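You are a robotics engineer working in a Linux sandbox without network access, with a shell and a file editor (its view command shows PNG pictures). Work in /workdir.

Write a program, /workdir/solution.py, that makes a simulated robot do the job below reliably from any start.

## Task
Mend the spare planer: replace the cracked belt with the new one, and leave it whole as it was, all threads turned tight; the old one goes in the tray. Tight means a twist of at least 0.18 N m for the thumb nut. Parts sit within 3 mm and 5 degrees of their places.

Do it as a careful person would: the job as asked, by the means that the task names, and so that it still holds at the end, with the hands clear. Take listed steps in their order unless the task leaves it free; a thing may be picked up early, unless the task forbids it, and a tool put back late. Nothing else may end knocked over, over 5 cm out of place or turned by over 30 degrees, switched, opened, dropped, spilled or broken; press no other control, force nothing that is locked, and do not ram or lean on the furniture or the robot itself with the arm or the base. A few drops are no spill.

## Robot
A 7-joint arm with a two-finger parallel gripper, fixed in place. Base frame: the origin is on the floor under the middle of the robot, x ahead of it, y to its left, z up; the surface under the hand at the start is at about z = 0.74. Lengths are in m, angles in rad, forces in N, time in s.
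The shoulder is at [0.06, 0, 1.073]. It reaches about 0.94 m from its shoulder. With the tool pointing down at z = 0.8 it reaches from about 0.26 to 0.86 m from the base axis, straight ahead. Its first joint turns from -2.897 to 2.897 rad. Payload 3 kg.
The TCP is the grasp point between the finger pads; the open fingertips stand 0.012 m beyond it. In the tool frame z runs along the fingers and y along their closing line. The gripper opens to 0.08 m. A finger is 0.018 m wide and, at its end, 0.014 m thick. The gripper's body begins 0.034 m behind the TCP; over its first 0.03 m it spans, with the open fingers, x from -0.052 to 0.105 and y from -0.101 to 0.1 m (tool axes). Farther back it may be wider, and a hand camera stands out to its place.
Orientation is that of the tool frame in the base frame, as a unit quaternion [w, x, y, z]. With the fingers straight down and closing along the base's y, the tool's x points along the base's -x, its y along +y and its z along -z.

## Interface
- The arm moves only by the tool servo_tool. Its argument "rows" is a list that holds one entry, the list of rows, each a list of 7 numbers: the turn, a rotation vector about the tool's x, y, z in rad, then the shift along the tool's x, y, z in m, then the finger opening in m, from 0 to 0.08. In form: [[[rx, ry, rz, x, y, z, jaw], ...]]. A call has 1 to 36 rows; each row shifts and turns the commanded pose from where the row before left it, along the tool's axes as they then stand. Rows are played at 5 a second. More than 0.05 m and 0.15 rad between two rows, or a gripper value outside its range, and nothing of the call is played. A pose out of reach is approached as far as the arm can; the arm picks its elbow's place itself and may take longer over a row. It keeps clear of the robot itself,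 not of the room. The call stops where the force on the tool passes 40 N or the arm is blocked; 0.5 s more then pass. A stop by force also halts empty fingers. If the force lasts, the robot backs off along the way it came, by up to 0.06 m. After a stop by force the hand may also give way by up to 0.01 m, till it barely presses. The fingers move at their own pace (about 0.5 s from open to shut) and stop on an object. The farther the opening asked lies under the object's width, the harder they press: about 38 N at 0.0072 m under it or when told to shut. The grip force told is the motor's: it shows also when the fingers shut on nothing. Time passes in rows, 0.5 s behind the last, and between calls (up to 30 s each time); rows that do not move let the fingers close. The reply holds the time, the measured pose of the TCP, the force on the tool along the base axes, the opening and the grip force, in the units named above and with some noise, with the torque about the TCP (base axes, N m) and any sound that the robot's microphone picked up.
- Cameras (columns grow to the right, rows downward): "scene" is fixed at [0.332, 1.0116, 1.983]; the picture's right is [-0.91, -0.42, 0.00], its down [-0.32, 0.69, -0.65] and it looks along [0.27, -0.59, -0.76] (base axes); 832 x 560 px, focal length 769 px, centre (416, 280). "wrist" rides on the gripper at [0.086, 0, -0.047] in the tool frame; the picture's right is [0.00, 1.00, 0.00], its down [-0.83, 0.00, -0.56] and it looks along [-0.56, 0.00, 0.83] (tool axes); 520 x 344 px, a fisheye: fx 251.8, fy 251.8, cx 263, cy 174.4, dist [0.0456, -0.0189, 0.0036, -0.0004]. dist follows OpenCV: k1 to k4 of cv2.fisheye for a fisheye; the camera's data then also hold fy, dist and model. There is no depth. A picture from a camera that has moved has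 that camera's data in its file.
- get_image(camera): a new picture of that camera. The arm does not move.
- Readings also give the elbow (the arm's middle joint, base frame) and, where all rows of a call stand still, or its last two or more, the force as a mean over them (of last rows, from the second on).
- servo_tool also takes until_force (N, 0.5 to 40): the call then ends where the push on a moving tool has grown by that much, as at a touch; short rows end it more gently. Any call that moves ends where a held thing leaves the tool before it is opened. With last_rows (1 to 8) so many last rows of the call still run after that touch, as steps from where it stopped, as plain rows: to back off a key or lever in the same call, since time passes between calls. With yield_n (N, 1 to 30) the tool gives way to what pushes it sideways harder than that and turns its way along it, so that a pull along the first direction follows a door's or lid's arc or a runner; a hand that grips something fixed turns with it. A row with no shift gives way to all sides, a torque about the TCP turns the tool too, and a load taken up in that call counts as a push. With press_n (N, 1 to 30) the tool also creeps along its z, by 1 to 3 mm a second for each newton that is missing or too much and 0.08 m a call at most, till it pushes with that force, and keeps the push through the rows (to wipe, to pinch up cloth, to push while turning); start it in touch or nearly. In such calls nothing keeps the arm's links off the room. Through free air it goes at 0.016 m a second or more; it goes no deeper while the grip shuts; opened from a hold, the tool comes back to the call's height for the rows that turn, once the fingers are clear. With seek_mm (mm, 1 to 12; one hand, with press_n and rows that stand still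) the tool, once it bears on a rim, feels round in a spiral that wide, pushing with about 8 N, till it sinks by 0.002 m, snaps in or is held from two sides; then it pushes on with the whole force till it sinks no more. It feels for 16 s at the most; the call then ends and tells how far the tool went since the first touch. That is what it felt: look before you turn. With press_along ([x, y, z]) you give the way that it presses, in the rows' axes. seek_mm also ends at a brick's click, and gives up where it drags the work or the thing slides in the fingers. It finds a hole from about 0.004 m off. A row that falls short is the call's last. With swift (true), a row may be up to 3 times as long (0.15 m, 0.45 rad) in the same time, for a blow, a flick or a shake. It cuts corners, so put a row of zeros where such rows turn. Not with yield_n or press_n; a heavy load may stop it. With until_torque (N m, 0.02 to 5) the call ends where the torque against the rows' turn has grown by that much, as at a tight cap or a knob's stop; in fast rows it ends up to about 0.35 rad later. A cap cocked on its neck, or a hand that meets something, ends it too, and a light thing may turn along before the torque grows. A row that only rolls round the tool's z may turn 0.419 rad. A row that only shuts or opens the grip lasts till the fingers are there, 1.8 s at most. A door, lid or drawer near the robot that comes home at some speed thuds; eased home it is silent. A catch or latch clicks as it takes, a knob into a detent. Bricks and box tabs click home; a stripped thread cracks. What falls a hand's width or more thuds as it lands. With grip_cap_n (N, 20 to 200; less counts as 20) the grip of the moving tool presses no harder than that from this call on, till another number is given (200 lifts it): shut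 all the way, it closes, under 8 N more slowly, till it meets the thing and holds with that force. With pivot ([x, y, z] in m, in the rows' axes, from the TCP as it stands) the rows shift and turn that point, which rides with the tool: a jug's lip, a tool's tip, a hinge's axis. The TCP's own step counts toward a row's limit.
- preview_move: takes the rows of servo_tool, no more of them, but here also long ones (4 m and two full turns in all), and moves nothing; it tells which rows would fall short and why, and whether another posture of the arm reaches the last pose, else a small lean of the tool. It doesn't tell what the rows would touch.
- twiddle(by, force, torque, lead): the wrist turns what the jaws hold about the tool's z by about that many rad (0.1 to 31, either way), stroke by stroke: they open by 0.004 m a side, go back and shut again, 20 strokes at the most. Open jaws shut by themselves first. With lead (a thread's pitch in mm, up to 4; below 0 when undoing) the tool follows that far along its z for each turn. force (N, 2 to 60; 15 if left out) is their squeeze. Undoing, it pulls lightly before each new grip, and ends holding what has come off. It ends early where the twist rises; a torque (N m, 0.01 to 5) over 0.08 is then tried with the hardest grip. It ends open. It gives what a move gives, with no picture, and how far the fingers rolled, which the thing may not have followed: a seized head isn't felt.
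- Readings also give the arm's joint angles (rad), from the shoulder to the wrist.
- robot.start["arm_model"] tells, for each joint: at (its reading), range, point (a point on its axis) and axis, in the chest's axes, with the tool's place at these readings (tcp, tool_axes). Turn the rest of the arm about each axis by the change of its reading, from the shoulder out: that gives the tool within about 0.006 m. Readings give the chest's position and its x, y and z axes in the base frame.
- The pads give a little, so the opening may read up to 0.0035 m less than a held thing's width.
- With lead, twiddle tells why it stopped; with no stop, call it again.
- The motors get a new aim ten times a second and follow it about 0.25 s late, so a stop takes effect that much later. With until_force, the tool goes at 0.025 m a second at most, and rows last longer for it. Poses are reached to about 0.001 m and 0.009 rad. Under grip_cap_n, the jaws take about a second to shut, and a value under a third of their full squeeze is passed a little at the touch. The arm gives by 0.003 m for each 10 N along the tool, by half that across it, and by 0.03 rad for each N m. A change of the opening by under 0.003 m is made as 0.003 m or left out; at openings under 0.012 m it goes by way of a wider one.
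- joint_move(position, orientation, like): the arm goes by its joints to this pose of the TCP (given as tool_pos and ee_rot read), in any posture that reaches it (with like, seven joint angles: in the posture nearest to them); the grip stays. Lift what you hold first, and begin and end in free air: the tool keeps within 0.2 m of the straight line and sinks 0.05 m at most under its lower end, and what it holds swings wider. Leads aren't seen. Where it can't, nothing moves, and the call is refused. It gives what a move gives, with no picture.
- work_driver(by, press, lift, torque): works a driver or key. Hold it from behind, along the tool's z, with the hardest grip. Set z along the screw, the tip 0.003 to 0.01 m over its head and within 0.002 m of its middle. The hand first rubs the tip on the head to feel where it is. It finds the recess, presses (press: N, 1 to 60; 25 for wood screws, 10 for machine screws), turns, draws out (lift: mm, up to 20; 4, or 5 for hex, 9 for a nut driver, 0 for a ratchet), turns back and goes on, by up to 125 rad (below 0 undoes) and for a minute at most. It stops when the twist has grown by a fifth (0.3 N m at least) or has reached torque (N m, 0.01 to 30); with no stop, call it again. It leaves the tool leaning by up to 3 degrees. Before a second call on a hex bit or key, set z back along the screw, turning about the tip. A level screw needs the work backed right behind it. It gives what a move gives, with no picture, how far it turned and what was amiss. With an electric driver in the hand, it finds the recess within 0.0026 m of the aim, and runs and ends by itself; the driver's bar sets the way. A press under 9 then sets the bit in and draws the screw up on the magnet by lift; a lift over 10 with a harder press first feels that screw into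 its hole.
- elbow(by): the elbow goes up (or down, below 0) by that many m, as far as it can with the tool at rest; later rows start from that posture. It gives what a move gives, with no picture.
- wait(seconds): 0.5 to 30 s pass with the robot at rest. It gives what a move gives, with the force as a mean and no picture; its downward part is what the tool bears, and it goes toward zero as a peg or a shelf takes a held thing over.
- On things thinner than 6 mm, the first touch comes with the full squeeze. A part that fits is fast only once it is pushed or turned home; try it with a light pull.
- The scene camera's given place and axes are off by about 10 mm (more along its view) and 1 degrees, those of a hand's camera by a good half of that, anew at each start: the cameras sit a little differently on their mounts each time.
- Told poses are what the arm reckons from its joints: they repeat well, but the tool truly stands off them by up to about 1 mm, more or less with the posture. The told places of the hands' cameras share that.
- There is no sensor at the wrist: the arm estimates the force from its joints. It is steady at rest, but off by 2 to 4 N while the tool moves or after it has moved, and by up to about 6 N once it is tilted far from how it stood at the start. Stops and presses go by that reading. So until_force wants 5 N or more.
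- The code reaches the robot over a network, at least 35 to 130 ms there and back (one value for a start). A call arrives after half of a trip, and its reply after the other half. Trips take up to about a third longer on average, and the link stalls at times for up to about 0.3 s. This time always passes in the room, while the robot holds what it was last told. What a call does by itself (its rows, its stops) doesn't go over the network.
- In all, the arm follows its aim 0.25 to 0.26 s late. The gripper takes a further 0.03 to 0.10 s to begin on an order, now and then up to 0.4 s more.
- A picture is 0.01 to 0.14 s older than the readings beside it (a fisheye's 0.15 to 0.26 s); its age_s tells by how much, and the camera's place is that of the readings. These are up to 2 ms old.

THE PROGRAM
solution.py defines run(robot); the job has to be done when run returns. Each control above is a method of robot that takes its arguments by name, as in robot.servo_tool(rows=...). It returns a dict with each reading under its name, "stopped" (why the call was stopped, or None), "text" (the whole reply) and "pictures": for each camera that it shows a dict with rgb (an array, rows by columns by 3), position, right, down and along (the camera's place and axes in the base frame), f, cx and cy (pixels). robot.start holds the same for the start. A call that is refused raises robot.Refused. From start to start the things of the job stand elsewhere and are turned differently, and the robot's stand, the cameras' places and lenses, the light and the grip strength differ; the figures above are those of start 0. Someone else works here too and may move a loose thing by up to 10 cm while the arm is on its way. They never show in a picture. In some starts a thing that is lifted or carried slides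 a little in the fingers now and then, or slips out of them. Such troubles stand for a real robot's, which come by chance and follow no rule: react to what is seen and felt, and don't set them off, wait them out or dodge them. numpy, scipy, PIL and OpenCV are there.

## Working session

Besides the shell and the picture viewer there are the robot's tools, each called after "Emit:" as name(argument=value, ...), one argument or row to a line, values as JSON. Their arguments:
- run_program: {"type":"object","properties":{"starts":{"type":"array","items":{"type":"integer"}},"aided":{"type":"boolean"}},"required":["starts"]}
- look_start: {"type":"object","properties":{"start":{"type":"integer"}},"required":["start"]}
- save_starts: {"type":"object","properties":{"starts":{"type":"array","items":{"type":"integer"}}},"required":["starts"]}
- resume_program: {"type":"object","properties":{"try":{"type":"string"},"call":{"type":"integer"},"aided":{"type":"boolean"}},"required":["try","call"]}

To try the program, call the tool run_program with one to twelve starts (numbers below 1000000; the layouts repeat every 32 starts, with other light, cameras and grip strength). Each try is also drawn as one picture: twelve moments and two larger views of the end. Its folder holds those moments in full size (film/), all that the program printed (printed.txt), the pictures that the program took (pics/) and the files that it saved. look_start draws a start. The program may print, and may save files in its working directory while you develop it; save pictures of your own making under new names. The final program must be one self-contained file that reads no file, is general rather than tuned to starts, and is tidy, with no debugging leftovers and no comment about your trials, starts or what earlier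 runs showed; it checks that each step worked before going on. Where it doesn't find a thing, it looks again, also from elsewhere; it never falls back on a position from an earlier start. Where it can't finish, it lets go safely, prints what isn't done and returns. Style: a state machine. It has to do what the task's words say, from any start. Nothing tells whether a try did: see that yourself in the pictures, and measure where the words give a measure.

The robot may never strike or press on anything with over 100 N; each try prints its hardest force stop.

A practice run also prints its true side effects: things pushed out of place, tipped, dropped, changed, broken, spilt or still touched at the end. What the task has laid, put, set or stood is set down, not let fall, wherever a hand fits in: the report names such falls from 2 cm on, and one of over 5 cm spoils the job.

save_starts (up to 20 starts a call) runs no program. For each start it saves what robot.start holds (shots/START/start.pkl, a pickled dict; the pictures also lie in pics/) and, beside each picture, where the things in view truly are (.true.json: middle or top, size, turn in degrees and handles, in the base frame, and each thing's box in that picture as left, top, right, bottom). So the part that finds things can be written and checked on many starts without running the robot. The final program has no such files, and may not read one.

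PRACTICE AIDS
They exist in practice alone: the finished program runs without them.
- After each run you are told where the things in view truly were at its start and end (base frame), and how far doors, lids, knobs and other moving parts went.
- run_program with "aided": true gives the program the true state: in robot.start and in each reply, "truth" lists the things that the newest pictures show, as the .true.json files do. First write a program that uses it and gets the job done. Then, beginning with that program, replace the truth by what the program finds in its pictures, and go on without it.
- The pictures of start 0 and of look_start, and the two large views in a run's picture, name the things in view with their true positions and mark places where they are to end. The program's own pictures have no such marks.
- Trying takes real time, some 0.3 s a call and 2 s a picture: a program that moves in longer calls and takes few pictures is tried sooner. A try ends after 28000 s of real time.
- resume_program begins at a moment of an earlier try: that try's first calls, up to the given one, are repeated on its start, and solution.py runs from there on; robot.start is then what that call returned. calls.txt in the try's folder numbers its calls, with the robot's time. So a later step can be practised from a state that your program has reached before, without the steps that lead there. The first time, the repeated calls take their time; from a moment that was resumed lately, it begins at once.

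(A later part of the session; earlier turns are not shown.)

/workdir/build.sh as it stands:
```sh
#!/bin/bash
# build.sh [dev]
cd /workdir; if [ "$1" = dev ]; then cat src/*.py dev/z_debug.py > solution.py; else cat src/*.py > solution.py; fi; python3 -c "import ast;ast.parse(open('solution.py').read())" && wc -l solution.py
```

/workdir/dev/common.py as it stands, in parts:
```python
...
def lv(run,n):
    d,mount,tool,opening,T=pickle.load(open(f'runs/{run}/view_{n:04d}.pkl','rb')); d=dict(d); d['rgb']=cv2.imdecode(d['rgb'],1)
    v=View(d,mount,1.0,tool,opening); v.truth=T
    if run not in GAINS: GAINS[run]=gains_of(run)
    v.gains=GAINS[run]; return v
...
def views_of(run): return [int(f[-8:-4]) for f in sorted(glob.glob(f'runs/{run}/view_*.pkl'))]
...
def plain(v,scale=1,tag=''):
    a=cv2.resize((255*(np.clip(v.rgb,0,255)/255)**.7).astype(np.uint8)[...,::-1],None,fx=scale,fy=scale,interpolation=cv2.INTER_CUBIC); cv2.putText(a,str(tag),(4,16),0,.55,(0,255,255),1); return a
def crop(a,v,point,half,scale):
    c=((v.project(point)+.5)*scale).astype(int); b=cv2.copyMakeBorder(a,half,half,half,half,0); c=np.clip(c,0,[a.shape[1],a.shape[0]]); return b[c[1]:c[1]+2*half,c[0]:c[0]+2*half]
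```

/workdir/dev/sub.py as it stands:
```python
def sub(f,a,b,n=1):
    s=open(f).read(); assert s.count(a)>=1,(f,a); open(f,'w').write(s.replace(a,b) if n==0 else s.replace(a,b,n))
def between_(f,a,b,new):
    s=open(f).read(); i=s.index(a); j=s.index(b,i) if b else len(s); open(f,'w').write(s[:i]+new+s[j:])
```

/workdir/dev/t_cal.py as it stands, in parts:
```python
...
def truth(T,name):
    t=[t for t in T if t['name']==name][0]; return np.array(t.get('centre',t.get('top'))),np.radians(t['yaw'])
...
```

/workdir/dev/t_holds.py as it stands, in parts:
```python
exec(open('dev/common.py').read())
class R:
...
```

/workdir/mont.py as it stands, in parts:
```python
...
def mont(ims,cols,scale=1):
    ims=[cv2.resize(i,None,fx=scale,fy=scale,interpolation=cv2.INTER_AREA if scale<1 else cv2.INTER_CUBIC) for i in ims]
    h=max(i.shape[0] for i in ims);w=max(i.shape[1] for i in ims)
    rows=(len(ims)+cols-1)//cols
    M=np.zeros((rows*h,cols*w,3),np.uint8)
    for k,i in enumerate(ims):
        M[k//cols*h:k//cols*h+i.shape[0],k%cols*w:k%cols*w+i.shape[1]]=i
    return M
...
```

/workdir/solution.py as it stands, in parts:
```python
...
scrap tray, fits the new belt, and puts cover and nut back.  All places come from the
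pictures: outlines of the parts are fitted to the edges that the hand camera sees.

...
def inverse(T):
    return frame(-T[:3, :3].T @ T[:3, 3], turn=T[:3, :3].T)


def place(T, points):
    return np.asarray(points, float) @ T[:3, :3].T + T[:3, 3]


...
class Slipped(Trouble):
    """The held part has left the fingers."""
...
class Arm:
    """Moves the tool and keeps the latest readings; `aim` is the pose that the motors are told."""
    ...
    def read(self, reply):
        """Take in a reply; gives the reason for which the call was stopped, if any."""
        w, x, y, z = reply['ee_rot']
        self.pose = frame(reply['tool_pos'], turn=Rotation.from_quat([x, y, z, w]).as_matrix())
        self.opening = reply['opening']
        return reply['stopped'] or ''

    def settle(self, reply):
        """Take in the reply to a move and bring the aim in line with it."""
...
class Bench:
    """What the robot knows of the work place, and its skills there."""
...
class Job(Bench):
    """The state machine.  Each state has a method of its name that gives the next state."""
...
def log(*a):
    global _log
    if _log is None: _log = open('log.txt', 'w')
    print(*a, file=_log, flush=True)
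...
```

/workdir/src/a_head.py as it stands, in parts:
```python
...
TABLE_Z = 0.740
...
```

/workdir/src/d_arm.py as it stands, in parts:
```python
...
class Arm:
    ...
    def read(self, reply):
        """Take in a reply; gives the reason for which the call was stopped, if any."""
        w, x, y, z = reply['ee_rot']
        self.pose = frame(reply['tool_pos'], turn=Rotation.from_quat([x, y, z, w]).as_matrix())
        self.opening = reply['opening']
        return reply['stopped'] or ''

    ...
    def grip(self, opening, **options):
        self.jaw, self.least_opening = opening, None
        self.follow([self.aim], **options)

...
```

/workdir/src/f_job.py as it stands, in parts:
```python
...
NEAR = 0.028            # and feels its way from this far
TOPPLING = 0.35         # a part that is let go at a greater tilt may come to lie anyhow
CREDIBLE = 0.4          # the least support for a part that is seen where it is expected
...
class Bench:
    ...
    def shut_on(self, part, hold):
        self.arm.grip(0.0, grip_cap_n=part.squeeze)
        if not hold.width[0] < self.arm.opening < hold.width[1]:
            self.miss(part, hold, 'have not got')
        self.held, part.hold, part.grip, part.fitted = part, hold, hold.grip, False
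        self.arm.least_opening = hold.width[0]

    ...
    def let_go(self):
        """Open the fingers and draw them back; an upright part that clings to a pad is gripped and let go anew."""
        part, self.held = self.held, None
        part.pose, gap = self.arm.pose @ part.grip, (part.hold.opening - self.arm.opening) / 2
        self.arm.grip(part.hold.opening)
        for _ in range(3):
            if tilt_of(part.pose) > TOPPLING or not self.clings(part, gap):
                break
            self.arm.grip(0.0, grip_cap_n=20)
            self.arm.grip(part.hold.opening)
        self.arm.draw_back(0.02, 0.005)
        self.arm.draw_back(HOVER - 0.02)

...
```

```bash
cd /workdir && cp dev/z_drop.py dev/z_drop_old.py && cat > dev/z_drop.py <<'E'


# ======== dev: let parts fall at random moments of the job
import random
_follow = Arm.follow
_job = []
def _dropping(self, way, **options):
    job = _job[0]
    if job.held is not None and job.fuse is not None and self.least_opening is not None and not options:
        if job.fuse >= len(way) - 1:
            job.fuse = max(0, job.fuse - len(way))
        else:
            k, job.fuse = job.fuse, None
            while k > 33:
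                _follow(self, way[:20]); way = way[20:]; k -= 20
            rows = self.rows(way[:k + 2])
            for r in rows[k:]: r[6] = min(.08, self.opening + .008)
            self.least_opening = None; self.jaw = rows[-1][6]
            rep = self.robot.servo_tool(rows=[rows]); self.aim = way[k + 1]; self.settle(rep)
            log('! DROP', job.held.name, 'at', (place(inverse(job.cradle), (way[k] @ job.held.grip)[:3, 3]) * 1e3).round())
            print('injected drop:', job.held.name)
            raise Slipped('dropped')
    return _follow(self, way, **options)
Arm.follow = _dropping
_init = Job.__init__
def _new(self, robot):
    _init(self, robot); self.fuse = None; self.phases = set(); _job.append(self)
    self.rng = random.Random(repr((SALT, robot.start['tool_pos'], robot.start['pictures']['scene']['rgb'][::50, ::50].tolist())))
Job.__init__ = _new
_shut = Bench.shut_on
def _shut_on(self, part, hold):
    phase = (part.name, self.new_belt.fitted)
    if phase not in self.phases:
        self.phases.add(phase)
        self.fuse = self.rng.randrange(4, 32) if self.rng.random() < CHANCE else None
    else:
        self.fuse = None
    _shut(self, part, hold)
Bench.shut_on = _shut_on
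E
cat > drop.sh <<'E'
#!/bin/bash
# drop.sh salt chance : dev build with injected drops
cd /workdir; ./build.sh dev; (echo "SALT, CHANCE = $1, $2"; cat dev/z_drop.py) >> solution.py
E
chmod +x drop.sh; ./drop.sh 1 0.8
```

```text
1900 solution.py
```

Emit:
run_program(
  starts=[2,7,30],
  aided=true,
)

```text
start 2: the program ran to its end; ended at 853 s after 342 calls; force stops 0; side effects: none; picture: runs/026_start2/film.png
truly, at the start (base frame, m): belt middle [0.393, 0.8, 0.746], turned -90.0 degrees; belt cover middle [0.505, 0.547, 0.908], turned -31.0 degrees; thumb nut middle [0.502, 0.548, 0.928], turned -45.0 degrees; service scrap top [0.727, 0.359, 0.744], turned -43.0 degrees
truly, at the end (base frame, m): belt cover middle [0.506, 0.548, 0.908], turned -31.0 degrees; thumb nut middle [0.503, 0.55, 0.928], turned 14.0 degrees; cracked belt middle [0.738, 0.342, 0.75], turned 47.0 degrees; service scrap top [0.727, 0.359, 0.744], turned -43.0 degrees; spare planer middle [0.55, 0.572, 0.846], turned -45.0 degrees
injected drop: thumb nut
Trouble in "lay the thumb nut aside": dropped
injected drop: new belt
Trouble in "put the new belt on the pulleys": dropped
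Trouble in "take the belt cover": the part has slipped out of the fingers
Trouble in "take the thumb nut": the part has slipped out of the fingers
The planer has its new belt.

start 7: the program ran to its end; ended at 972 s after 380 calls; force stops 1, the hardest at 40 N; side effects: none; picture: runs/026_start7/film.png
truly, at the start (base frame, m): belt middle [0.717, 0.323, 0.746], turned -10.0 degrees; belt cover middle [0.744, -0.02, 0.908], turned -76.0 degrees; thumb nut middle [0.743, -0.017, 0.928], turned -90.0 degrees; service scrap top [0.768, -0.31, 0.744], turned -88.0 degrees; spare planer middle [0.792, -0.035, 0.846], turned -90.0 degrees
truly, at the end (base frame, m): belt cover middle [0.743, -0.02, 0.908], turned -76.0 degrees; thumb nut middle [0.743, -0.017, 0.928], turned -61.0 degrees; cracked belt middle [0.794, -0.316, 0.75], turned 140.0 degrees; service scrap top [0.768, -0.31, 0.744], turned -88.0 degrees; spare planer middle [0.792, -0.035, 0.846], turned -90.0 degrees
injected drop: thumb nut
Trouble in "lay the thumb nut aside": dropped
injected drop: belt cover
Trouble in "lay the belt cover aside": dropped
injected drop: cracked belt
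Trouble in "lay the cracked belt in the tray": dropped
injected drop: new belt
Trouble in "put the new belt on the pulleys": dropped
injected drop: belt cover
Trouble in "put the belt cover back": dropped
injected drop: thumb nut
Trouble in "put the thumb nut on its stud": dropped
The planer has its new belt.

start 30: the program ran to its end; ended at 866 s after 363 calls; force stops 0; side effects: none; picture: runs/026_start30/film.png
truly, at the start (base frame, m): belt middle [0.799, 0.139, 0.746], turned -106.0 degrees; belt cover middle [0.744, -0.12, 0.908], turned -76.0 degrees; thumb nut middle [0.743, -0.117, 0.928], turned -90.0 degrees; service scrap top [0.768, -0.41, 0.744], turned -88.0 degrees
truly, at the end (base frame, m): belt cover middle [0.743, -0.121, 0.908], turned -76.0 degrees; thumb nut middle [0.742, -0.118, 0.928], turned 123.0 degrees; cracked belt middle [0.752, -0.409, 0.75], turned 46.0 degrees; service scrap top [0.768, -0.41, 0.744], turned -88.0 degrees; spare planer middle [0.791, -0.135, 0.846], turned -90.0 degrees
injected drop: belt cover
Trouble in "lay the belt cover aside": dropped
injected drop: new belt
Trouble in "take the new belt": dropped
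injected drop: belt cover
Trouble in "put the belt cover back": dropped
The planer has its new belt.
```

```bash
cd /workdir; for s in 2 7 30; do echo "--- $s"; grep -E '^(!|> (locate|search_round))|stopped.*(force|blocked)' runs/026_start$s/log.txt | grep -v "until_force" | sed -E 's/yaw //g' | cut -c1-190; done
```

```text
--- 2
> search_round ('new belt', 51, array([ 20., 280.]), '[393.2 803.3 740.3 89.9 tilt 0.6]', 0.91)
> locate ('new belt', '[393.2 803.3 740.0 89.9 tilt 0.0]', False, 'TRUTH off [0 0 0] tilt 0 in cradle [101 255   6]')
! DROP thumb nut at [-42.  -2. 213.]
> search_round ('thumb nut', 91, array([-56.,  -3.]), '[425.5 435.3 740.2 -99.9 tilt 0.8]', 0.89)
> locate ('thumb nut', '[425.7 435.3 740.0 100.9 tilt 0.0]', False, 'TRUTH off [1 0 0] tilt 0 in cradle [-136  -25    7]')
> search_round ('new belt', 169, array([-180.,  283.]), '[206.2 622.4 740.3 53.2 tilt 0.5]', 0.91)
> locate ('new belt', '[206.1 622.4 740.0 53.2 tilt 0.0]', False, 'TRUTH off [0 1 0] tilt 0 in cradle [-162  261    6]')
! DROP new belt at [-156.  245.   46.]
! put_on: dropped
> search_round ('new belt', 198, array([-156.,  229.]), '[206.2 622.0 740.2 53.3 tilt 0.4]', 0.93)
> locate ('new belt', '[206.2 622.1 740.0 53.3 tilt 0.0]', False, 'TRUTH off [0 1 0] tilt 0 in cradle [-162  261    6]')
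> search_round ('belt cover', 255, array([-168., -130.]), '[479.5 340.6 740.3 39.2 tilt 0.4]', 0.99)
> locate ('belt cover', '[479.5 340.5 740.0 39.2 tilt 0.0]', False, 'TRUTH off [0 1 0] tilt 0 in cradle [-168 -131   12]')
> search_round ('thumb nut', 311, array([-136.,  -26.]), '[425.2 435.6 740.4 68.5 tilt 1.7]', 0.92)
> locate ('thumb nut', '[425.5 435.7 740.0 114.5 tilt 0.0]', False, 'TRUTH off [0 1 0] tilt 0 in cradle [-136  -25    7]')
--- 7
> search_round ('new belt', 51, array([ 20., 280.]), '[713.5 324.4 740.4 169.9 tilt 0.4]', 0.96)
> locate ('new belt', '[713.5 324.4 740.0 169.9 tilt 0.0]', False, 'TRUTH off [-1  1  0] tilt 0 in cradle [-24 340   6]')
! DROP thumb nut at [-163.   -9.  121.]
> search_round ('thumb nut', 92, array([-177.,  -10.]), '[576.9 -27.4 740.3 -61.5 tilt 1.0]', 0.95)
> locate ('thumb nut', '[577.1 -27.3 740.0 106.8 tilt 0.0]', False, 'TRUTH off [-1  1  0] tilt 0 in cradle [-164  -10    7]')
! DROP belt cover at [-144. -113.  151.]
> search_round ('belt cover', 122, array([-157., -122.]), '[578.7 -133.6 740.2 11.8 tilt 0.6]', 0.97)
> locate ('belt cover', '[578.7 -133.4 740.0 11.8 tilt 0.0]', False, 'TRUTH off [-1  1  0] tilt 0 in cradle [-166 -117   12]')
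! DROP cracked belt at [ -28. -198.  225.]
! find_tray: dropped
> search_round ('cracked belt', 151, array([ -33., -213.]), '[775.8 -287.2 744.4 9.6 tilt 0.6]', 0.95)
> locate ('cracked belt', '[775.7 -287.2 744.0 9.6 tilt 0.0]', False, 'TRUTH off [-1  0  0] tilt 0 in cradle [  31 -271   10]')
! DROP new belt at [-101.   66.  176.]
! put_on: dropped
> search_round ('new belt', 207, array([-90.,  57.]), '[633.3 63.8 740.3 103.9 tilt 0.9]', 0.88)
> locate ('new belt', '[633.4 63.9 740.0 103.9 tilt 0.0]', False, 'TRUTH off [-1  1  0] tilt 0 in cradle [-107   77    6]')
> search_round ('new belt', 234, array([-178.,   78.]), '[575.3 58.3 739.9 109.9 tilt 1.3]', 0.92)
> locate ('new belt', '[575.4 58.3 740.0 109.9 tilt 0.0]', False, 'TRUTH off [-2  1  0] tilt 0 in cradle [-164   73    6]')
! DROP belt cover at [-164. -115.   68.]
! put_on: dropped
> search_round ('belt cover', 291, array([-167., -116.]), '[582.1 -135.0 739.6 13.5 tilt 0.9]', 0.94)
> locate ('belt cover', '[582.2 -135.2 740.0 13.5 tilt 0.0]', False, 'TRUTH off [-1  0  0] tilt 0 in cradle [-162 -118   12]')
  #327 servo 1 {'grip_cap_n': 200} t=727.1 p=[0.577, -0.0278, 0.755] F=[1.0, -0.2, 0.1] w=0.0234 stops so far: 1, the hardest at 40 N stopped in row 1: the force on the tool passed its limit
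! DROP thumb nut at [-165.  -10.   49.]
! put_on: dropped
> search_round ('thumb nut', 349, array([-152.,   -9.]), '[576.1 -27.4 739.9 -7.0 tilt 0.6]', 0.94)
> locate ('thumb nut', '[576.2 -27.4 740.0 93.0 tilt 0.0]', False, 'TRUTH off [-2  1  0] tilt 0 in cradle [-164  -10    7]')
--- 30
> search_round ('new belt', 51, array([ 20., 280.]), '[800.7 142.5 740.1 73.6 tilt 1.1]', 0.96)
> locate ('new belt', '[800.9 142.5 740.0 73.6 tilt 0.0]', False, 'TRUTH off [1 1 0] tilt 0 in cradle [ 56 257   6]')
! DROP belt cover at [  0.   0. 213.]
> search_round ('belt cover', 115, array([ -9., -11.]), '[743.3 -117.2 899.8 105.7 tilt 0.1]', 0.92)
> locate ('belt cover', '[743.3 -117.2 899.8 105.7 tilt 0.1]', False, 'TRUTH off [ 1  0 -1] tilt 0 in cradle [ -2  -3 173]')
> search_round ('new belt', 193, array([-179.,  287.]), '[602.3 137.8 739.7 5.9 tilt 0.0]', 0.95)
> locate ('new belt', '[602.3 137.9 740.0 5.9 tilt 0.0]', False, 'TRUTH off [1 0 0] tilt 0 in cradle [-146  255    6]')
! DROP new belt at [-142.  255.   28.]
> search_round ('new belt', 221, array([-145.,  255.]), '[602.3 137.5 739.8 5.9 tilt 0.1]', 0.96)
> locate ('new belt', '[602.2 137.5 740.0 5.9 tilt 0.0]', False, 'TRUTH off [1 0 0] tilt 0 in cradle [-146  254    6]')
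! DROP belt cover at [-123.  -97.  176.]
! put_on: dropped
> search_round ('belt cover', 279, array([-115.,  -90.]), '[632.6 -211.0 739.6 50.6 tilt 1.1]', 0.96)
> locate ('belt cover', '[632.3 -211.0 740.0 50.6 tilt 0.0]', False, 'TRUTH off [1 0 0] tilt 0 in cradle [-116  -95   12]')
```

```bash
cd /workdir && grep -B8 -A5 "#327" runs/026_start7/log.txt | cut -c1-230; grep -h "grip_cap_n" runs/02[026]_*/log.txt | grep -c stopped;  grep -h "grip_cap_n" runs/02[026]_*/log.txt | wc -l; grep -h "grip_cap_n" runs/02[026]_*/log.txt | grep -E "w=0.02" | grep -o "F=.*" | cut -c1-50 | sort -t, -k3 -n | sed -n '1,3p;$p'
```

```text
> is_seated ('belt cover', True, '[742.0 -17.0 895.4 yaw 104.3 tilt 0.8]', '[741.7 -17.1 896.0 yaw 104.4 tilt 0.0]')
=== take_nut (call 320, cpu 31)
> choose ('[577.1 -27.3 755.0 yaw 16.8 lean [ 0. -0.]]', 0.444, 5.657105692723112e-06)
  #322 servo 14  t=721.1 p=[0.5766, -0.0276, 0.8151] F=[-0.5, -0.2, 1.1] w=0.0451
  #324 pic [('belt', [0.743, -0.02, 0.907], -75.0, 0), ('belt cover', [0.744, -0.02, 0.908], -76.0, 0), ('thumb nut', [0.578, -0.028, 0.747], -12.0, 0), ('cracked belt', [0.794, -0.316, 0.75], 140.0, 0)]
> review ('thumb nut', '[576.8 -27.2 740.0 yaw 106.8 tilt 0.0]', 0.95, 'TRUTH off [-1  1  0] tilt 0 in cradle [-164  -10    7]')
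  #325 servo 4  t=723.8 p=[0.5771, -0.0276, 0.7831] F=[-2.2, -0.5, -1.3] w=0.0451
  #326 servo 8 {'until_force': 8} t=726.0 p=[0.5771, -0.0279, 0.7547] F=[-0.7, 0.7, 1.3] w=0.0451
  #327 servo 1 {'grip_cap_n': 200} t=727.1 p=[0.577, -0.0278, 0.755] F=[1.0, -0.2, 0.1] w=0.0234 stops so far: 1, the hardest at 40 N stopped in row 1: the force on the tool passed its limit at 40 N (the readings are from after th
  #328 servo 6  t=729.0 p=[0.5767, -0.0275, 0.7747] F=[-0.6, -1.5, -1.2] w=0.0234 stops so far: 1, the hardest at 40 N
  #329 servo 2  t=730.0 p=[0.5764, -0.0281, 0.7899] F=[-1.8, -1.0, -1.2] w=0.0234 stops so far: 1, the hardest at 40 N
=== start_nut (call 329, cpu 31)
  #330 servo 2  t=731.1 p=[0.5894, -0.0275, 0.8216] F=[-1.2, -0.4, -0.5] w=0.0314 stops so far: 1, the hardest at 40 N
! DROP thumb nut at [-165.  -10.   49.]
1
139
F=[0.0, 1.0, -3.7] w=0.0246
F=[-1.8, 0.2, -3.6] w=0.0234
F=[-1.8, 0.0, -3.3] w=0.0236
F=[0.9, 0.7, 2.9] w=0.0236
```

```bash
cd /workdir && python3 - <<'E'
exec(open('dev/sub.py').read())
sub('src/f_job.py','''        self.arm.grip(0.0, grip_cap_n=part.squeeze)
''','''        for cap in (GENTLE, part.squeeze):
            self.arm.grip(0.0, grip_cap_n=cap)
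''')
sub('src/f_job.py',"self.arm.grip(0.0, grip_cap_n=20)","self.arm.grip(0.0, grip_cap_n=GENTLE)")
sub('src/f_job.py',"TOPPLING =","GENTLE = 20             # N with which the fingers first meet a part\nTOPPLING =")
sub('dev/z_drop.py',"        if job.fuse >= len(way) - 1:","        while job.fuse < len(way) - 1 and way[job.fuse][2, 3] < TABLE_Z + 0.13: job.fuse += 1\n        if job.fuse >= len(way) - 1:")
E
cat > rs.sh <<'E'
#!/bin/bash
# rs.sh RUN : troubles and searches
grep -E '^(!|> (locate|search_round))|passed its limit|blocked|Trace|Error' runs/$1/log.txt | grep -vE "^! (put_on|find_tray): dropped" | sed -E 's/yaw //g; s/array\(//; s/  +/ /g' | awk '/search_round/{s=$0; if (s ~ /0\.[89][0-9]?\)$/ || s ~ /1\.0\)$/) next} {print}' | sed -E "s/'\[[0-9. -]+tilt/'[tilt/" | cut -c1-${2:-150}
E
chmod +x rs.sh
./drop.sh 2 0.9
```

```text
1902 solution.py
```

Emit:
run_program(
  starts=[0,1,3,4,5,6,8,9],
  aided=true,
)

```text
start 0: the program ran to its end; ended at 772 s after 407 calls; force stops 0; side effects: none; picture: runs/027_start0/film.png
truly, at the start (base frame, m): belt middle [0.705, 0.337, 0.746], turned 142.0 degrees; belt cover middle [0.694, 0.03, 0.908], turned -76.0 degrees; thumb nut middle [0.693, 0.033, 0.928], turned -90.0 degrees; service scrap top [0.718, -0.26, 0.744], turned -88.0 degrees
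truly, at the end (base frame, m): belt middle [0.605, 0.152, 0.758], turned -121.0 degrees; belt cover middle [0.525, -0.096, 0.752], turned -178.0 degrees; thumb nut middle [0.61, 0.03, 0.747], turned -67.0 degrees; cracked belt middle [0.724, -0.279, 0.75], turned 4.0 degrees; spare planer middle [0.743, 0.015, 0.846], turned -90.0 degrees
injected drop: thumb nut
Trouble in "lay the thumb nut aside": dropped
injected drop: belt cover
Trouble in "lay the belt cover aside": dropped
injected drop: cracked belt
Trouble in "lay the cracked belt in the tray": dropped
injected drop: new belt
Trouble in "put the new belt on the pulleys": dropped
Trouble in "take the new belt": there is no way for the hand to get there
Trouble in "take the new belt": there is no way for the hand to get there
Trouble in "take the new belt": there is no way for the hand to get there
Trouble in "take the new belt": there is no way for the hand to get there
Trouble in "take the new belt": there is no way for the hand to get there
Trouble in "take the new belt": there is no way for the hand to get there
Not done: take the new belt; put the new belt on the pulleys; take the belt cover; put the belt cover back; take the thumb nut; put the thumb nut on its stud; turn the thumb nut tight

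start 1: the program ran to its end; ended at 1201 s after 666 calls; force stops 0; side effects: service cover on the floor; picture: runs/027_start1/film.png
truly, at the start (base frame, m): belt middle [0.797, 0.268, 0.746], turned -174.0 degrees; belt cover middle [0.744, 0.03, 0.908], turned -76.0 degrees; thumb nut middle [0.743, 0.033, 0.928], turned -90.0 degrees; service scrap top [0.768, -0.26, 0.744], turned -88.0 degrees; spare planer middle [0.792, 0.015, 0.846], turned -90.0 degrees
truly, at the end (base frame, m): belt middle [0.797, 0.268, 0.746], turned -174.0 degrees; thumb nut middle [0.554, 0.022, 0.747], turned 53.0 degrees; cracked belt middle [0.744, 0.03, 0.907], turned -76.0 degrees
injected drop: belt cover
Trouble in "lay the belt cover aside": dropped
Trouble in "take off the belt cover": there is no way for the hand to get there
Trouble in "take off the belt cover": there is no way for the hand to get there
Trouble in "take off the belt cover": there is no way for the hand to get there
Trouble in "take off the belt cover": there is no way for the hand to get there
Trouble in "take off the belt cover": there is no way for the hand to get there
Trouble in "take off the belt cover": there is no way for the hand to get there
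Not done: take off the belt cover; lay the belt cover aside; take off the cracked belt; lay the cracked belt in the tray; take the new belt; put the new belt on the pulleys; take the belt cover; put the belt cover back; take the thumb nut; put the thumb nut on its stud; turn the thumb nut tight

start 3: the program ran to its end; ended at 1132 s after 523 calls; force stops 0; side effects: none; picture: runs/027_start3/film.png
truly, at the start (base frame, m): belt middle [0.827, 0.174, 0.746], turned -18.0 degrees; belt cover middle [0.744, -0.07, 0.908], turned -76.0 degrees; thumb nut middle [0.743, -0.067, 0.928], turned -90.0 degrees; service scrap top [0.768, -0.36, 0.744], turned -88.0 degrees
truly, at the end (base frame, m): belt cover middle [0.744, -0.07, 0.908], turned -76.0 degrees; thumb nut middle [0.743, -0.067, 0.928], turned 160.0 degrees; cracked belt middle [0.783, -0.361, 0.75], turned -29.0 degrees; service scrap top [0.768, -0.36, 0.744], turned -88.0 degrees; spare planer middle [0.792, -0.084, 0.846], turned -90.0 degrees
injected drop: thumb nut
Trouble in "lay the thumb nut aside": dropped
injected drop: belt cover
Trouble in "lay the belt cover aside": dropped
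injected drop: cracked belt
Trouble in "lay the cracked belt in the tray": dropped
injected drop: new belt
Trouble in "put the new belt on the pulleys": dropped
injected drop: belt cover
Trouble in "put the belt cover back": dropped
Trouble in "take the thumb nut": the part has slipped out of the fingers
The planer has its new belt.

start 4: the program ran to its end; ended at 389 s after 158 calls; force stops 0; side effects: service worn belt was dropped, not set down; picture: runs/027_start4/film.png
truly, at the start (base frame, m): belt middle [0.51, 0.622, 0.746], turned -150.0 degrees; belt cover middle [0.646, 0.476, 0.908], turned -31.0 degrees; thumb nut middle [0.644, 0.478, 0.928], turned -45.0 degrees; service scrap top [0.868, 0.288, 0.744], turned -43.0 degrees
truly, at the end (base frame, m): 
injected drop: thumb nut
Trouble in "lay the thumb nut aside": dropped
injected drop: cracked belt
Trouble in "lay the cracked belt in the tray": dropped
Trouble in "take off the cracked belt": there is no way for the hand to get there
Trouble in "take off the cracked belt": there is no way for the hand to get there
Trouble in "take off the cracked belt": there is no way for the hand to get there
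Trouble in "take off the cracked belt": there is no way for the hand to get there
Trouble in "take off the cracked belt": there is no way for the hand to get there
Trouble in "take off the cracked belt": there is no way for the hand to get there
Not done: take off the cracked belt; lay the cracked belt in the tray; take the new belt; put the new belt on the pulleys; take the belt cover; put the belt cover back; take the thumb nut; put the thumb nut on its stud; turn the thumb nut tight

start 5: the program ran to its end; ended at 1149 s after 619 calls; force stops 0; side effects: none; picture: runs/027_start5/film.png
truly, at the start (base frame, m): belt middle [0.409, 0.642, 0.746], turned -72.0 degrees; belt cover middle [0.576, 0.476, 0.908], turned -31.0 degrees; thumb nut middle [0.573, 0.478, 0.928], turned -45.0 degrees; service scrap top [0.798, 0.288, 0.744], turned -43.0 degrees; spare planer middle [0.62, 0.5, 0.846], turned -45.0 degrees
truly, at the end (base frame, m): belt middle [0.409, 0.642, 0.746], turned -72.0 degrees; belt cover middle [0.553, 0.271, 0.752], turned 44.0 degrees; cracked belt middle [0.668, 0.387, 0.895], turned -16.0 degrees; service scrap top [0.798, 0.288, 0.744], turned -43.0 degrees
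injected drop: thumb nut
Trouble in "lay the thumb nut aside": dropped
injected drop: belt cover
Trouble in "lay the belt cover aside": dropped
injected drop: cracked belt
Trouble in "lay the cracked belt in the tray": dropped
Trouble in "take off the cracked belt": the cracked belt is not to be seen
Trouble in "take off the cracked belt": there is no way for the hand to get there
Trouble in "take off the cracked belt": there is no way for the hand to get there
Trouble in "take off the cracked belt": there is no way for the hand to get there
Trouble in "take off the cracked belt": there is no way for the hand to get there
Trouble in "take off the cracked belt": there is no way for the hand to get there
Not done: take off the cracked belt; lay the cracked belt in the tray; take the new belt; put the new belt on the pulleys; take the belt cover; put the belt cover back; take the thumb nut; put the thumb nut on its stud; turn the thumb nut tight

start 6: the program ran to its end; ended at 1370 s after 782 calls; force stops 0; side effects: service worn belt was dropped, not set down; picture: runs/027_start6/film.png
truly, at the start (base frame, m): belt middle [0.781, 0.205, 0.746], turned 125.0 degrees; belt cover middle [0.794, -0.02, 0.908], turned -76.0 degrees; thumb nut middle [0.793, -0.017, 0.928], turned -90.0 degrees; service scrap top [0.818, -0.31, 0.744], turned -88.0 degrees
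truly, at the end (base frame, m): belt middle [0.781, 0.205, 0.746], turned 125.0 degrees; belt cover middle [0.609, -0.142, 0.752], turned -180.0 degrees; thumb nut middle [0.602, -0.029, 0.747], turned -127.0 degrees; cracked belt middle [0.756, -0.22, 0.752], turned 172.0 degrees; service scrap top [0.818, -0.31, 0.744], turned -88.0 degrees; leaflet middle [1.001, 0.35, 0.873], turned -88.0 degrees
injected drop: belt cover
Trouble in "lay the belt cover aside": dropped
injected drop: cracked belt
Trouble in "lay the cracked belt in the tray": dropped
Trouble in "take off the cracked belt": the cracked belt is not to be seen
Trouble in "take off the cracked belt": the cracked belt is not to be seen
Trouble in "take off the cracked belt": there is no way for the hand to get there
Trouble in "take off the cracked belt": there is no way for the hand to get there
Trouble in "take off the cracked belt": there is no way for the hand to get there
Trouble in "take off the cracked belt": there is no way for the hand to get there
Not done: take off the cracked belt; lay the cracked belt in the tray; take the new belt; put the new belt on the pulleys; take the belt cover; put the belt cover back; take the thumb nut; put the thumb nut on its stud; turn the thumb nut tight

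start 8: the program ran to its end; ended at 1109 s after 409 calls; force stops 0; side effects: none; picture: runs/027_start8/film.png
truly, at the start (base frame, m): belt middle [0.77, 0.27, 0.746], turned 111.0 degrees; belt cover middle [0.694, -0.02, 0.908], turned -76.0 degrees; thumb nut middle [0.693, -0.017, 0.928], turned -90.0 degrees; service scrap top [0.718, -0.31, 0.744], turned -88.0 degrees
truly, at the end (base frame, m): belt cover middle [0.693, -0.02, 0.908], turned -75.0 degrees; thumb nut middle [0.693, -0.016, 0.928], turned 178.0 degrees; cracked belt middle [0.719, -0.318, 0.75], turned 153.0 degrees; service scrap top [0.718, -0.31, 0.744], turned -88.0 degrees; spare planer middle [0.742, -0.033, 0.846], turned -89.0 degrees
injected drop: thumb nut
Trouble in "take off the thumb nut": dropped
injected drop: belt cover
Trouble in "lay the belt cover aside": dropped
injected drop: cracked belt
Trouble in "lay the cracked belt in the tray": dropped
injected drop: new belt
Trouble in "put the new belt on the pulleys": dropped
injected drop: belt cover
Trouble in "put the belt cover back": dropped
injected drop: thumb nut
Trouble in "put the thumb nut on its stud": dropped
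The planer has its new belt.

start 9: the program ran to its end; ended at 998 s after 390 calls; force stops 0; side effects: none; picture: runs/027_start9/film.png
truly, at the start (base frame, m): belt middle [0.728, -0.329, 0.746], turned 66.0 degrees; belt cover middle [0.547, -0.575, 0.908], turned -121.0 degrees; thumb nut middle [0.549, -0.573, 0.928], turned -135.0 degrees; service scrap top [0.36, -0.797, 0.744], turned -133.0 degrees
truly, at the end (base frame, m): belt cover middle [0.546, -0.575, 0.908], turned -120.0 degrees; thumb nut middle [0.548, -0.573, 0.928], turned 5.0 degrees; cracked belt middle [0.366, -0.779, 0.75], turned 146.0 degrees; service scrap top [0.361, -0.794, 0.744], turned -134.0 degrees; spare planer middle [0.57, -0.62, 0.846], turned -135.0 degrees
injected drop: belt cover
Trouble in "lay the belt cover aside": dropped
injected drop: cracked belt
Trouble in "lay the cracked belt in the tray": dropped
injected drop: new belt
Trouble in "put the new belt on the pulleys": dropped
injected drop: belt cover
Trouble in "put the belt cover back": dropped
Trouble in "put the thumb nut on its stud": the part has slipped out of the fingers
The planer has its new belt.
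```

```bash
cd /workdir; for s in 0 1 4 5 6; do echo "--- $s"; ./rs.sh 027_start$s | grep -v "^! choose" | tail -n +2 | uniq | head -26; done
```

```text
--- 0
! DROP thumb nut at [-84. -5. 176.]
> locate ('thumb nut', '[tilt 0.0]', False, 'TRUTH off [1 1 0] tilt 0 in cradle [-84 -3 7]')
! DROP belt cover at [ -0. -0. 213.]
> locate ('belt cover', '[tilt 1.2]', True, 'TRUTH off [0 0 0] tilt 0 in cradle [ 0 -3 168]')
! DROP cracked belt at [ 0. 0. 213.]
> search_round ('cracked belt', 178, [ 1., -23.]), '[tilt 2.0]', 0.63)
> search_round ('cracked belt', 196, [40., 0.]), '[tilt 0.5]', 0.57)
> search_round ('cracked belt', 214, [-180., 0.]), '[tilt 2.3]', 0.39)
> search_round ('cracked belt', 232, [180., 140.]), '[tilt 45.2]', 0.35)
> search_round ('cracked belt', 250, [ 180., -200.]), '[tilt 151.6]', 0.35)
> search_round ('cracked belt', 268, [ 0., -300.]), '[tilt 6.0]', 0.32)
> search_round ('cracked belt', 277, [ 20., 280.]), None, 0.0)
> search_round ('cracked belt', 295, [-200., -260.]), '[tilt 17.8]', 0.45)
> search_round ('cracked belt', 313, [-200., 260.]), '[tilt 142.1]', 0.27)
> search_round ('cracked belt', 332, [ -60., -520.]), '[tilt 31.0]', 0.36)
> search_round ('cracked belt', 342, [-60., 500.]), None, 0.0)
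> locate ('cracked belt', '[tilt 2.0]', True, 'TRUTH off [0 0 1] tilt 0 in cradle [ 1 -4 167]')
! DROP new belt at [-116. 131. 140.]
> search_round ('new belt', 400, [-123., 116.]), '[tilt 89.5]', 0.71)
> locate ('new belt', '[tilt 89.5]', False, 'TRUTH off [ 4 0 -6] tilt 90 in cradle [-89 118 18]')
--- 1
! DROP belt cover at [-51. -40. 213.]
> search_round ('belt cover', 117, [-63., -50.]), '[tilt 17.6]', 0.19)
> search_round ('belt cover', 135, [40., 0.]), '[tilt 15.2]', 0.28)
> search_round ('belt cover', 153, [-180., -0.]), '[tilt 32.6]', 0.27)
> search_round ('belt cover', 171, [-200., -260.]), '[tilt 70.3]', 0.37)
> search_round ('belt cover', 189, [ -0., -300.]), '[tilt 4.2]', 0.39)
> search_round ('belt cover', 207, [ 180., -200.]), '[tilt 68.9]', 0.52)
> search_round ('belt cover', 225, [180., 140.]), '[tilt 65.3]', 0.48)
> search_round ('belt cover', 234, [-200., 260.]), None, 0.0)
> search_round ('belt cover', 252, [ 20., 280.]), '[tilt 2.3]', 0.26)
> search_round ('belt cover', 270, [ -60., -520.]), '[tilt 42.9]', 0.4)
> search_round ('belt cover', 289, [-60., 500.]), '[tilt 29.9]', 0.42)
> locate ('belt cover', '[tilt 68.9]', False, 'TRUTH off [ 603 -585 760] tilt 180 in cradle [-594 232 -728]')
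> search_round ('belt cover', 312, [ 7., -355.]), '[tilt 170.5]', 0.52)
> search_round ('belt cover', 330, [ -0., -300.]), '[tilt 39.5]', 0.5)
> search_round ('belt cover', 348, [ -60., -520.]), '[tilt 27.1]', 0.37)
> search_round ('belt cover', 366, [-200., -260.]), '[tilt 14.0]', 0.36)
> search_round ('belt cover', 384, [ 180., -200.]), '[tilt 69.0]', 0.56)
> search_round ('belt cover', 402, [40., 0.]), '[tilt 21.4]', 0.46)
> search_round ('belt cover', 420, [-180., -0.]), '[tilt 30.9]', 0.33)
> search_round ('belt cover', 429, [180., 140.]), None, 0.0)
> search_round ('belt cover', 447, [ 20., 280.]), '[tilt 83.1]', 0.46)
> search_round ('belt cover', 465, [-200., 260.]), '[tilt 25.7]', 0.4)
> search_round ('belt cover', 483, [-60., 500.]), '[tilt 41.0]', 0.44)
> locate ('belt cover', '[tilt 69.0]', False, 'TRUTH off [ 600 -587 758] tilt 180 in cradle [-594 232 -728]')
> search_round ('belt cover', 506, [ 4., -357.]), '[tilt 170.4]', 0.54)
--- 4
! DROP thumb nut at [-108. -6. 158.]
> locate ('thumb nut', '[tilt 0.0]', False, 'TRUTH off [-1 0 0] tilt 0 in cradle [-103 -7 7]')
! DROP cracked belt at [ -11. -293. 181.]
> locate ('cracked belt', '[tilt 0.0]', False, 'no truth')
--- 5
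! DROP thumb nut at [-42. -1. 213.]
> search_round ('thumb nut', 92, [-56., -2.]), '[tilt 83.1]', 0.39)
> search_round ('thumb nut', 110, [40., -0.]), '[tilt 94.8]', 0.68)
> search_round ('thumb nut', 119, [-180., -0.]), None, 0.0)
> search_round ('thumb nut', 137, [180., 140.]), '[tilt 145.9]', 0.5)
> search_round ('thumb nut', 155, [ 20., 280.]), '[tilt 160.3]', 0.5)
> locate ('thumb nut', '[tilt 0.0]', False, 'TRUTH off [ 1 -1 0] tilt 0 in cradle [-326 -184 7]')
! DROP belt cover at [ 0. 0. 213.]
> locate ('belt cover', '[tilt 0.5]', True, 'TRUTH off [1 0 0] tilt 0 in cradle [ 1 -3 168]')
! DROP cracked belt at [ -3. -139. 217.]
> search_round ('cracked belt', 259, [ -1., -161.]), '[tilt 28.7]', 0.15)
> search_round ('cracked belt', 277, [ 0., -300.]), '[tilt 21.7]', 0.32)
> search_round ('cracked belt', 295, [40., -0.]), '[tilt 28.3]', 0.28)
> search_round ('cracked belt', 313, [ 180., -200.]), '[tilt 21.9]', 0.29)
> search_round ('cracked belt', 331, [-200., -260.]), '[tilt 43.5]', 0.26)
> search_round ('cracked belt', 349, [-180., 0.]), '[tilt 42.9]', 0.46)
> search_round ('cracked belt', 367, [180., 140.]), '[tilt 27.7]', 0.42)
> search_round ('cracked belt', 386, [ -60., -520.]), '[tilt 134.2]', 0.23)
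> search_round ('cracked belt', 404, [ 20., 280.]), '[tilt 56.0]', 0.09)
> search_round ('cracked belt', 422, [-200., 260.]), '[tilt 19.9]', 0.39)
> search_round ('cracked belt', 431, [-60., 500.]), None, 0.0)
! locate: the cracked belt is not to be seen
> search_round ('cracked belt', 450, [ -1., -161.]), '[tilt 25.9]', 0.31)
> search_round ('cracked belt', 468, [ 0., -300.]), '[tilt 38.0]', 0.27)
> search_round ('cracked belt', 486, [40., -0.]), '[tilt 23.9]', 0.27)
> search_round ('cracked belt', 504, [ 180., -200.]), '[tilt 16.6]', 0.24)
--- 6
! DROP belt cover at [-154. -122. 126.]
> locate ('belt cover', '[tilt 0.0]', False, 'TRUTH off [0 0 0] tilt 0 in cradle [-185 -123 12]')
! DROP cracked belt at [ -32. -226. 229.]
> search_round ('cracked belt', 147, [ -37., -240.]), '[tilt 49.5]', 0.33)
> search_round ('cracked belt', 156, [ 0., -300.]), None, 0.0)
> search_round ('cracked belt', 174, [-200., -260.]), '[tilt 50.9]', 0.37)
> search_round ('cracked belt', 183, [ 180., -200.]), None, 0.0)
> search_round ('cracked belt', 201, [40., -0.]), '[tilt 92.3]', 0.38)
> search_round ('cracked belt', 219, [-180., 0.]), '[tilt 47.6]', 0.16)
> search_round ('cracked belt', 237, [ -60., -520.]), '[tilt 41.3]', 0.35)
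> search_round ('cracked belt', 246, [180., 140.]), None, 0.0)
> search_round ('cracked belt', 255, [ 20., 280.]), None, 0.0)
> search_round ('cracked belt', 264, [-200., 260.]), None, 0.0)
> search_round ('cracked belt', 273, [-60., 500.]), None, 0.0)
! locate: the cracked belt is not to be seen
> search_round ('cracked belt', 293, [ -37., -240.]), '[tilt 59.2]', 0.4)
> search_round ('cracked belt', 311, [ 0., -300.]), '[tilt 30.8]', 0.38)
> search_round ('cracked belt', 329, [-200., -260.]), '[tilt 35.7]', 0.41)
> search_round ('cracked belt', 338, [ 180., -200.]), None, 0.0)
> search_round ('cracked belt', 356, [40., -0.]), '[tilt 19.8]', 0.24)
> search_round ('cracked belt', 374, [-180., 0.]), '[tilt 36.9]', 0.31)
> search_round ('cracked belt', 392, [ -60., -520.]), '[tilt 22.9]', 0.3)
> search_round ('cracked belt', 401, [180., 140.]), None, 0.0)
> search_round ('cracked belt', 419, [ 20., 280.]), '[tilt 50.3]', 0.37)
> search_round ('cracked belt', 428, [-200., 260.]), None, 0.0)
> search_round ('cracked belt', 437, [-60., 500.]), None, 0.0)
```

```bash
cd /workdir && cat > dev/t_m.py <<'E'
exec(open('dev/common.py').read())
ims=[]
for run,name,lo,hi,sc in [('027_start0','cracked belt',160,178,1.5),('027_start0','belt',382,400,1.5),('027_start5','cracked belt',241,259,1.5),('027_start6','cracked belt',129,147,1.5)]:
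    ns=[n for n in views_of(run) if lo<n<=hi][-6:]; vs=[lv(run,n) for n in ns]
    t=[v.truth[name] for v in vs if name in v.truth][-1]; print(run,t,ns)
    for n,v in zip(ns,vs):
        a=crop(plain(v,sc),v,np.array(t['centre']),130,sc).copy(); cv2.putText(a,f"{run[9:]}/{n}",(4,16),0,.55,(0,255,255),1); ims.append(a)
cv2.imwrite('v/a.png',mont(ims,6))
E
python3 dev/t_m.py; grep -A22 "DROP cracked" runs/027_start4/log.txt | cut -c1-200 | tail -8;  grep -E "search_round|locate" runs/027_start4/log.txt | tail -2
```

```text
027_start0 {'name': 'cracked belt', 'centre': [0.695, 0.03, 0.907], 'size': [0.117, 0.041, 0.012], 'yaw': -76.0, 'tilt': 0, 'foot_top_z': [0.901, 0.913]} [163, 166, 169, 172, 175, 178]
027_start0 {'name': 'belt', 'centre': [0.605, 0.152, 0.758], 'size': [0.117, 0.041, 0.012], 'yaw': -121.0, 'tilt': 90, 'foot_top_z': [0.733, 0.783]} [385, 388, 391, 394, 397, 400]
027_start5 {'name': 'cracked belt', 'centre': [0.668, 0.387, 0.895], 'size': [0.117, 0.041, 0.012], 'yaw': -16.0, 'tilt': 30, 'foot_top_z': [0.862, 0.928]} [244, 247, 250, 253, 256, 259]
027_start6 {'name': 'cracked belt', 'centre': [0.756, -0.22, 0.752], 'size': [0.117, 0.041, 0.012], 'yaw': 172.0, 'tilt': 20, 'foot_top_z': [0.738, 0.766]} [132, 135, 138, 141, 144, 147]
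> search_round ('cracked belt', 151, array([  -4., -294.]), '[817.8 291.6 744.1 yaw -128.5 tilt 0.4]', 0.8)
> locate ('cracked belt', '[817.7 291.6 744.0 yaw -128.5 tilt 0.0]', False, 'no truth')
! choose: there is no way for the hand to get there
  #152 servo 5  t=379.7 p=[0.809, 0.2745, 0.8707] F=[0.2, -1.1, 0.1] w=0.0099
=== pull_old_belt (call 152, cpu 16)
! choose: there is no way for the hand to get there
  #153 servo 5  t=381.4 p=[0.8066, 0.274, 0.9101] F=[-1.5, -1.5, -0.1] w=0.0099
=== pull_old_belt (call 153, cpu 16)
> search_round ('cracked belt', 151, array([  -4., -294.]), '[817.8 291.6 744.1 yaw -128.5 tilt 0.4]', 0.8)
> locate ('cracked belt', '[817.7 291.6 744.0 yaw -128.5 tilt 0.0]', False, 'no truth')
```

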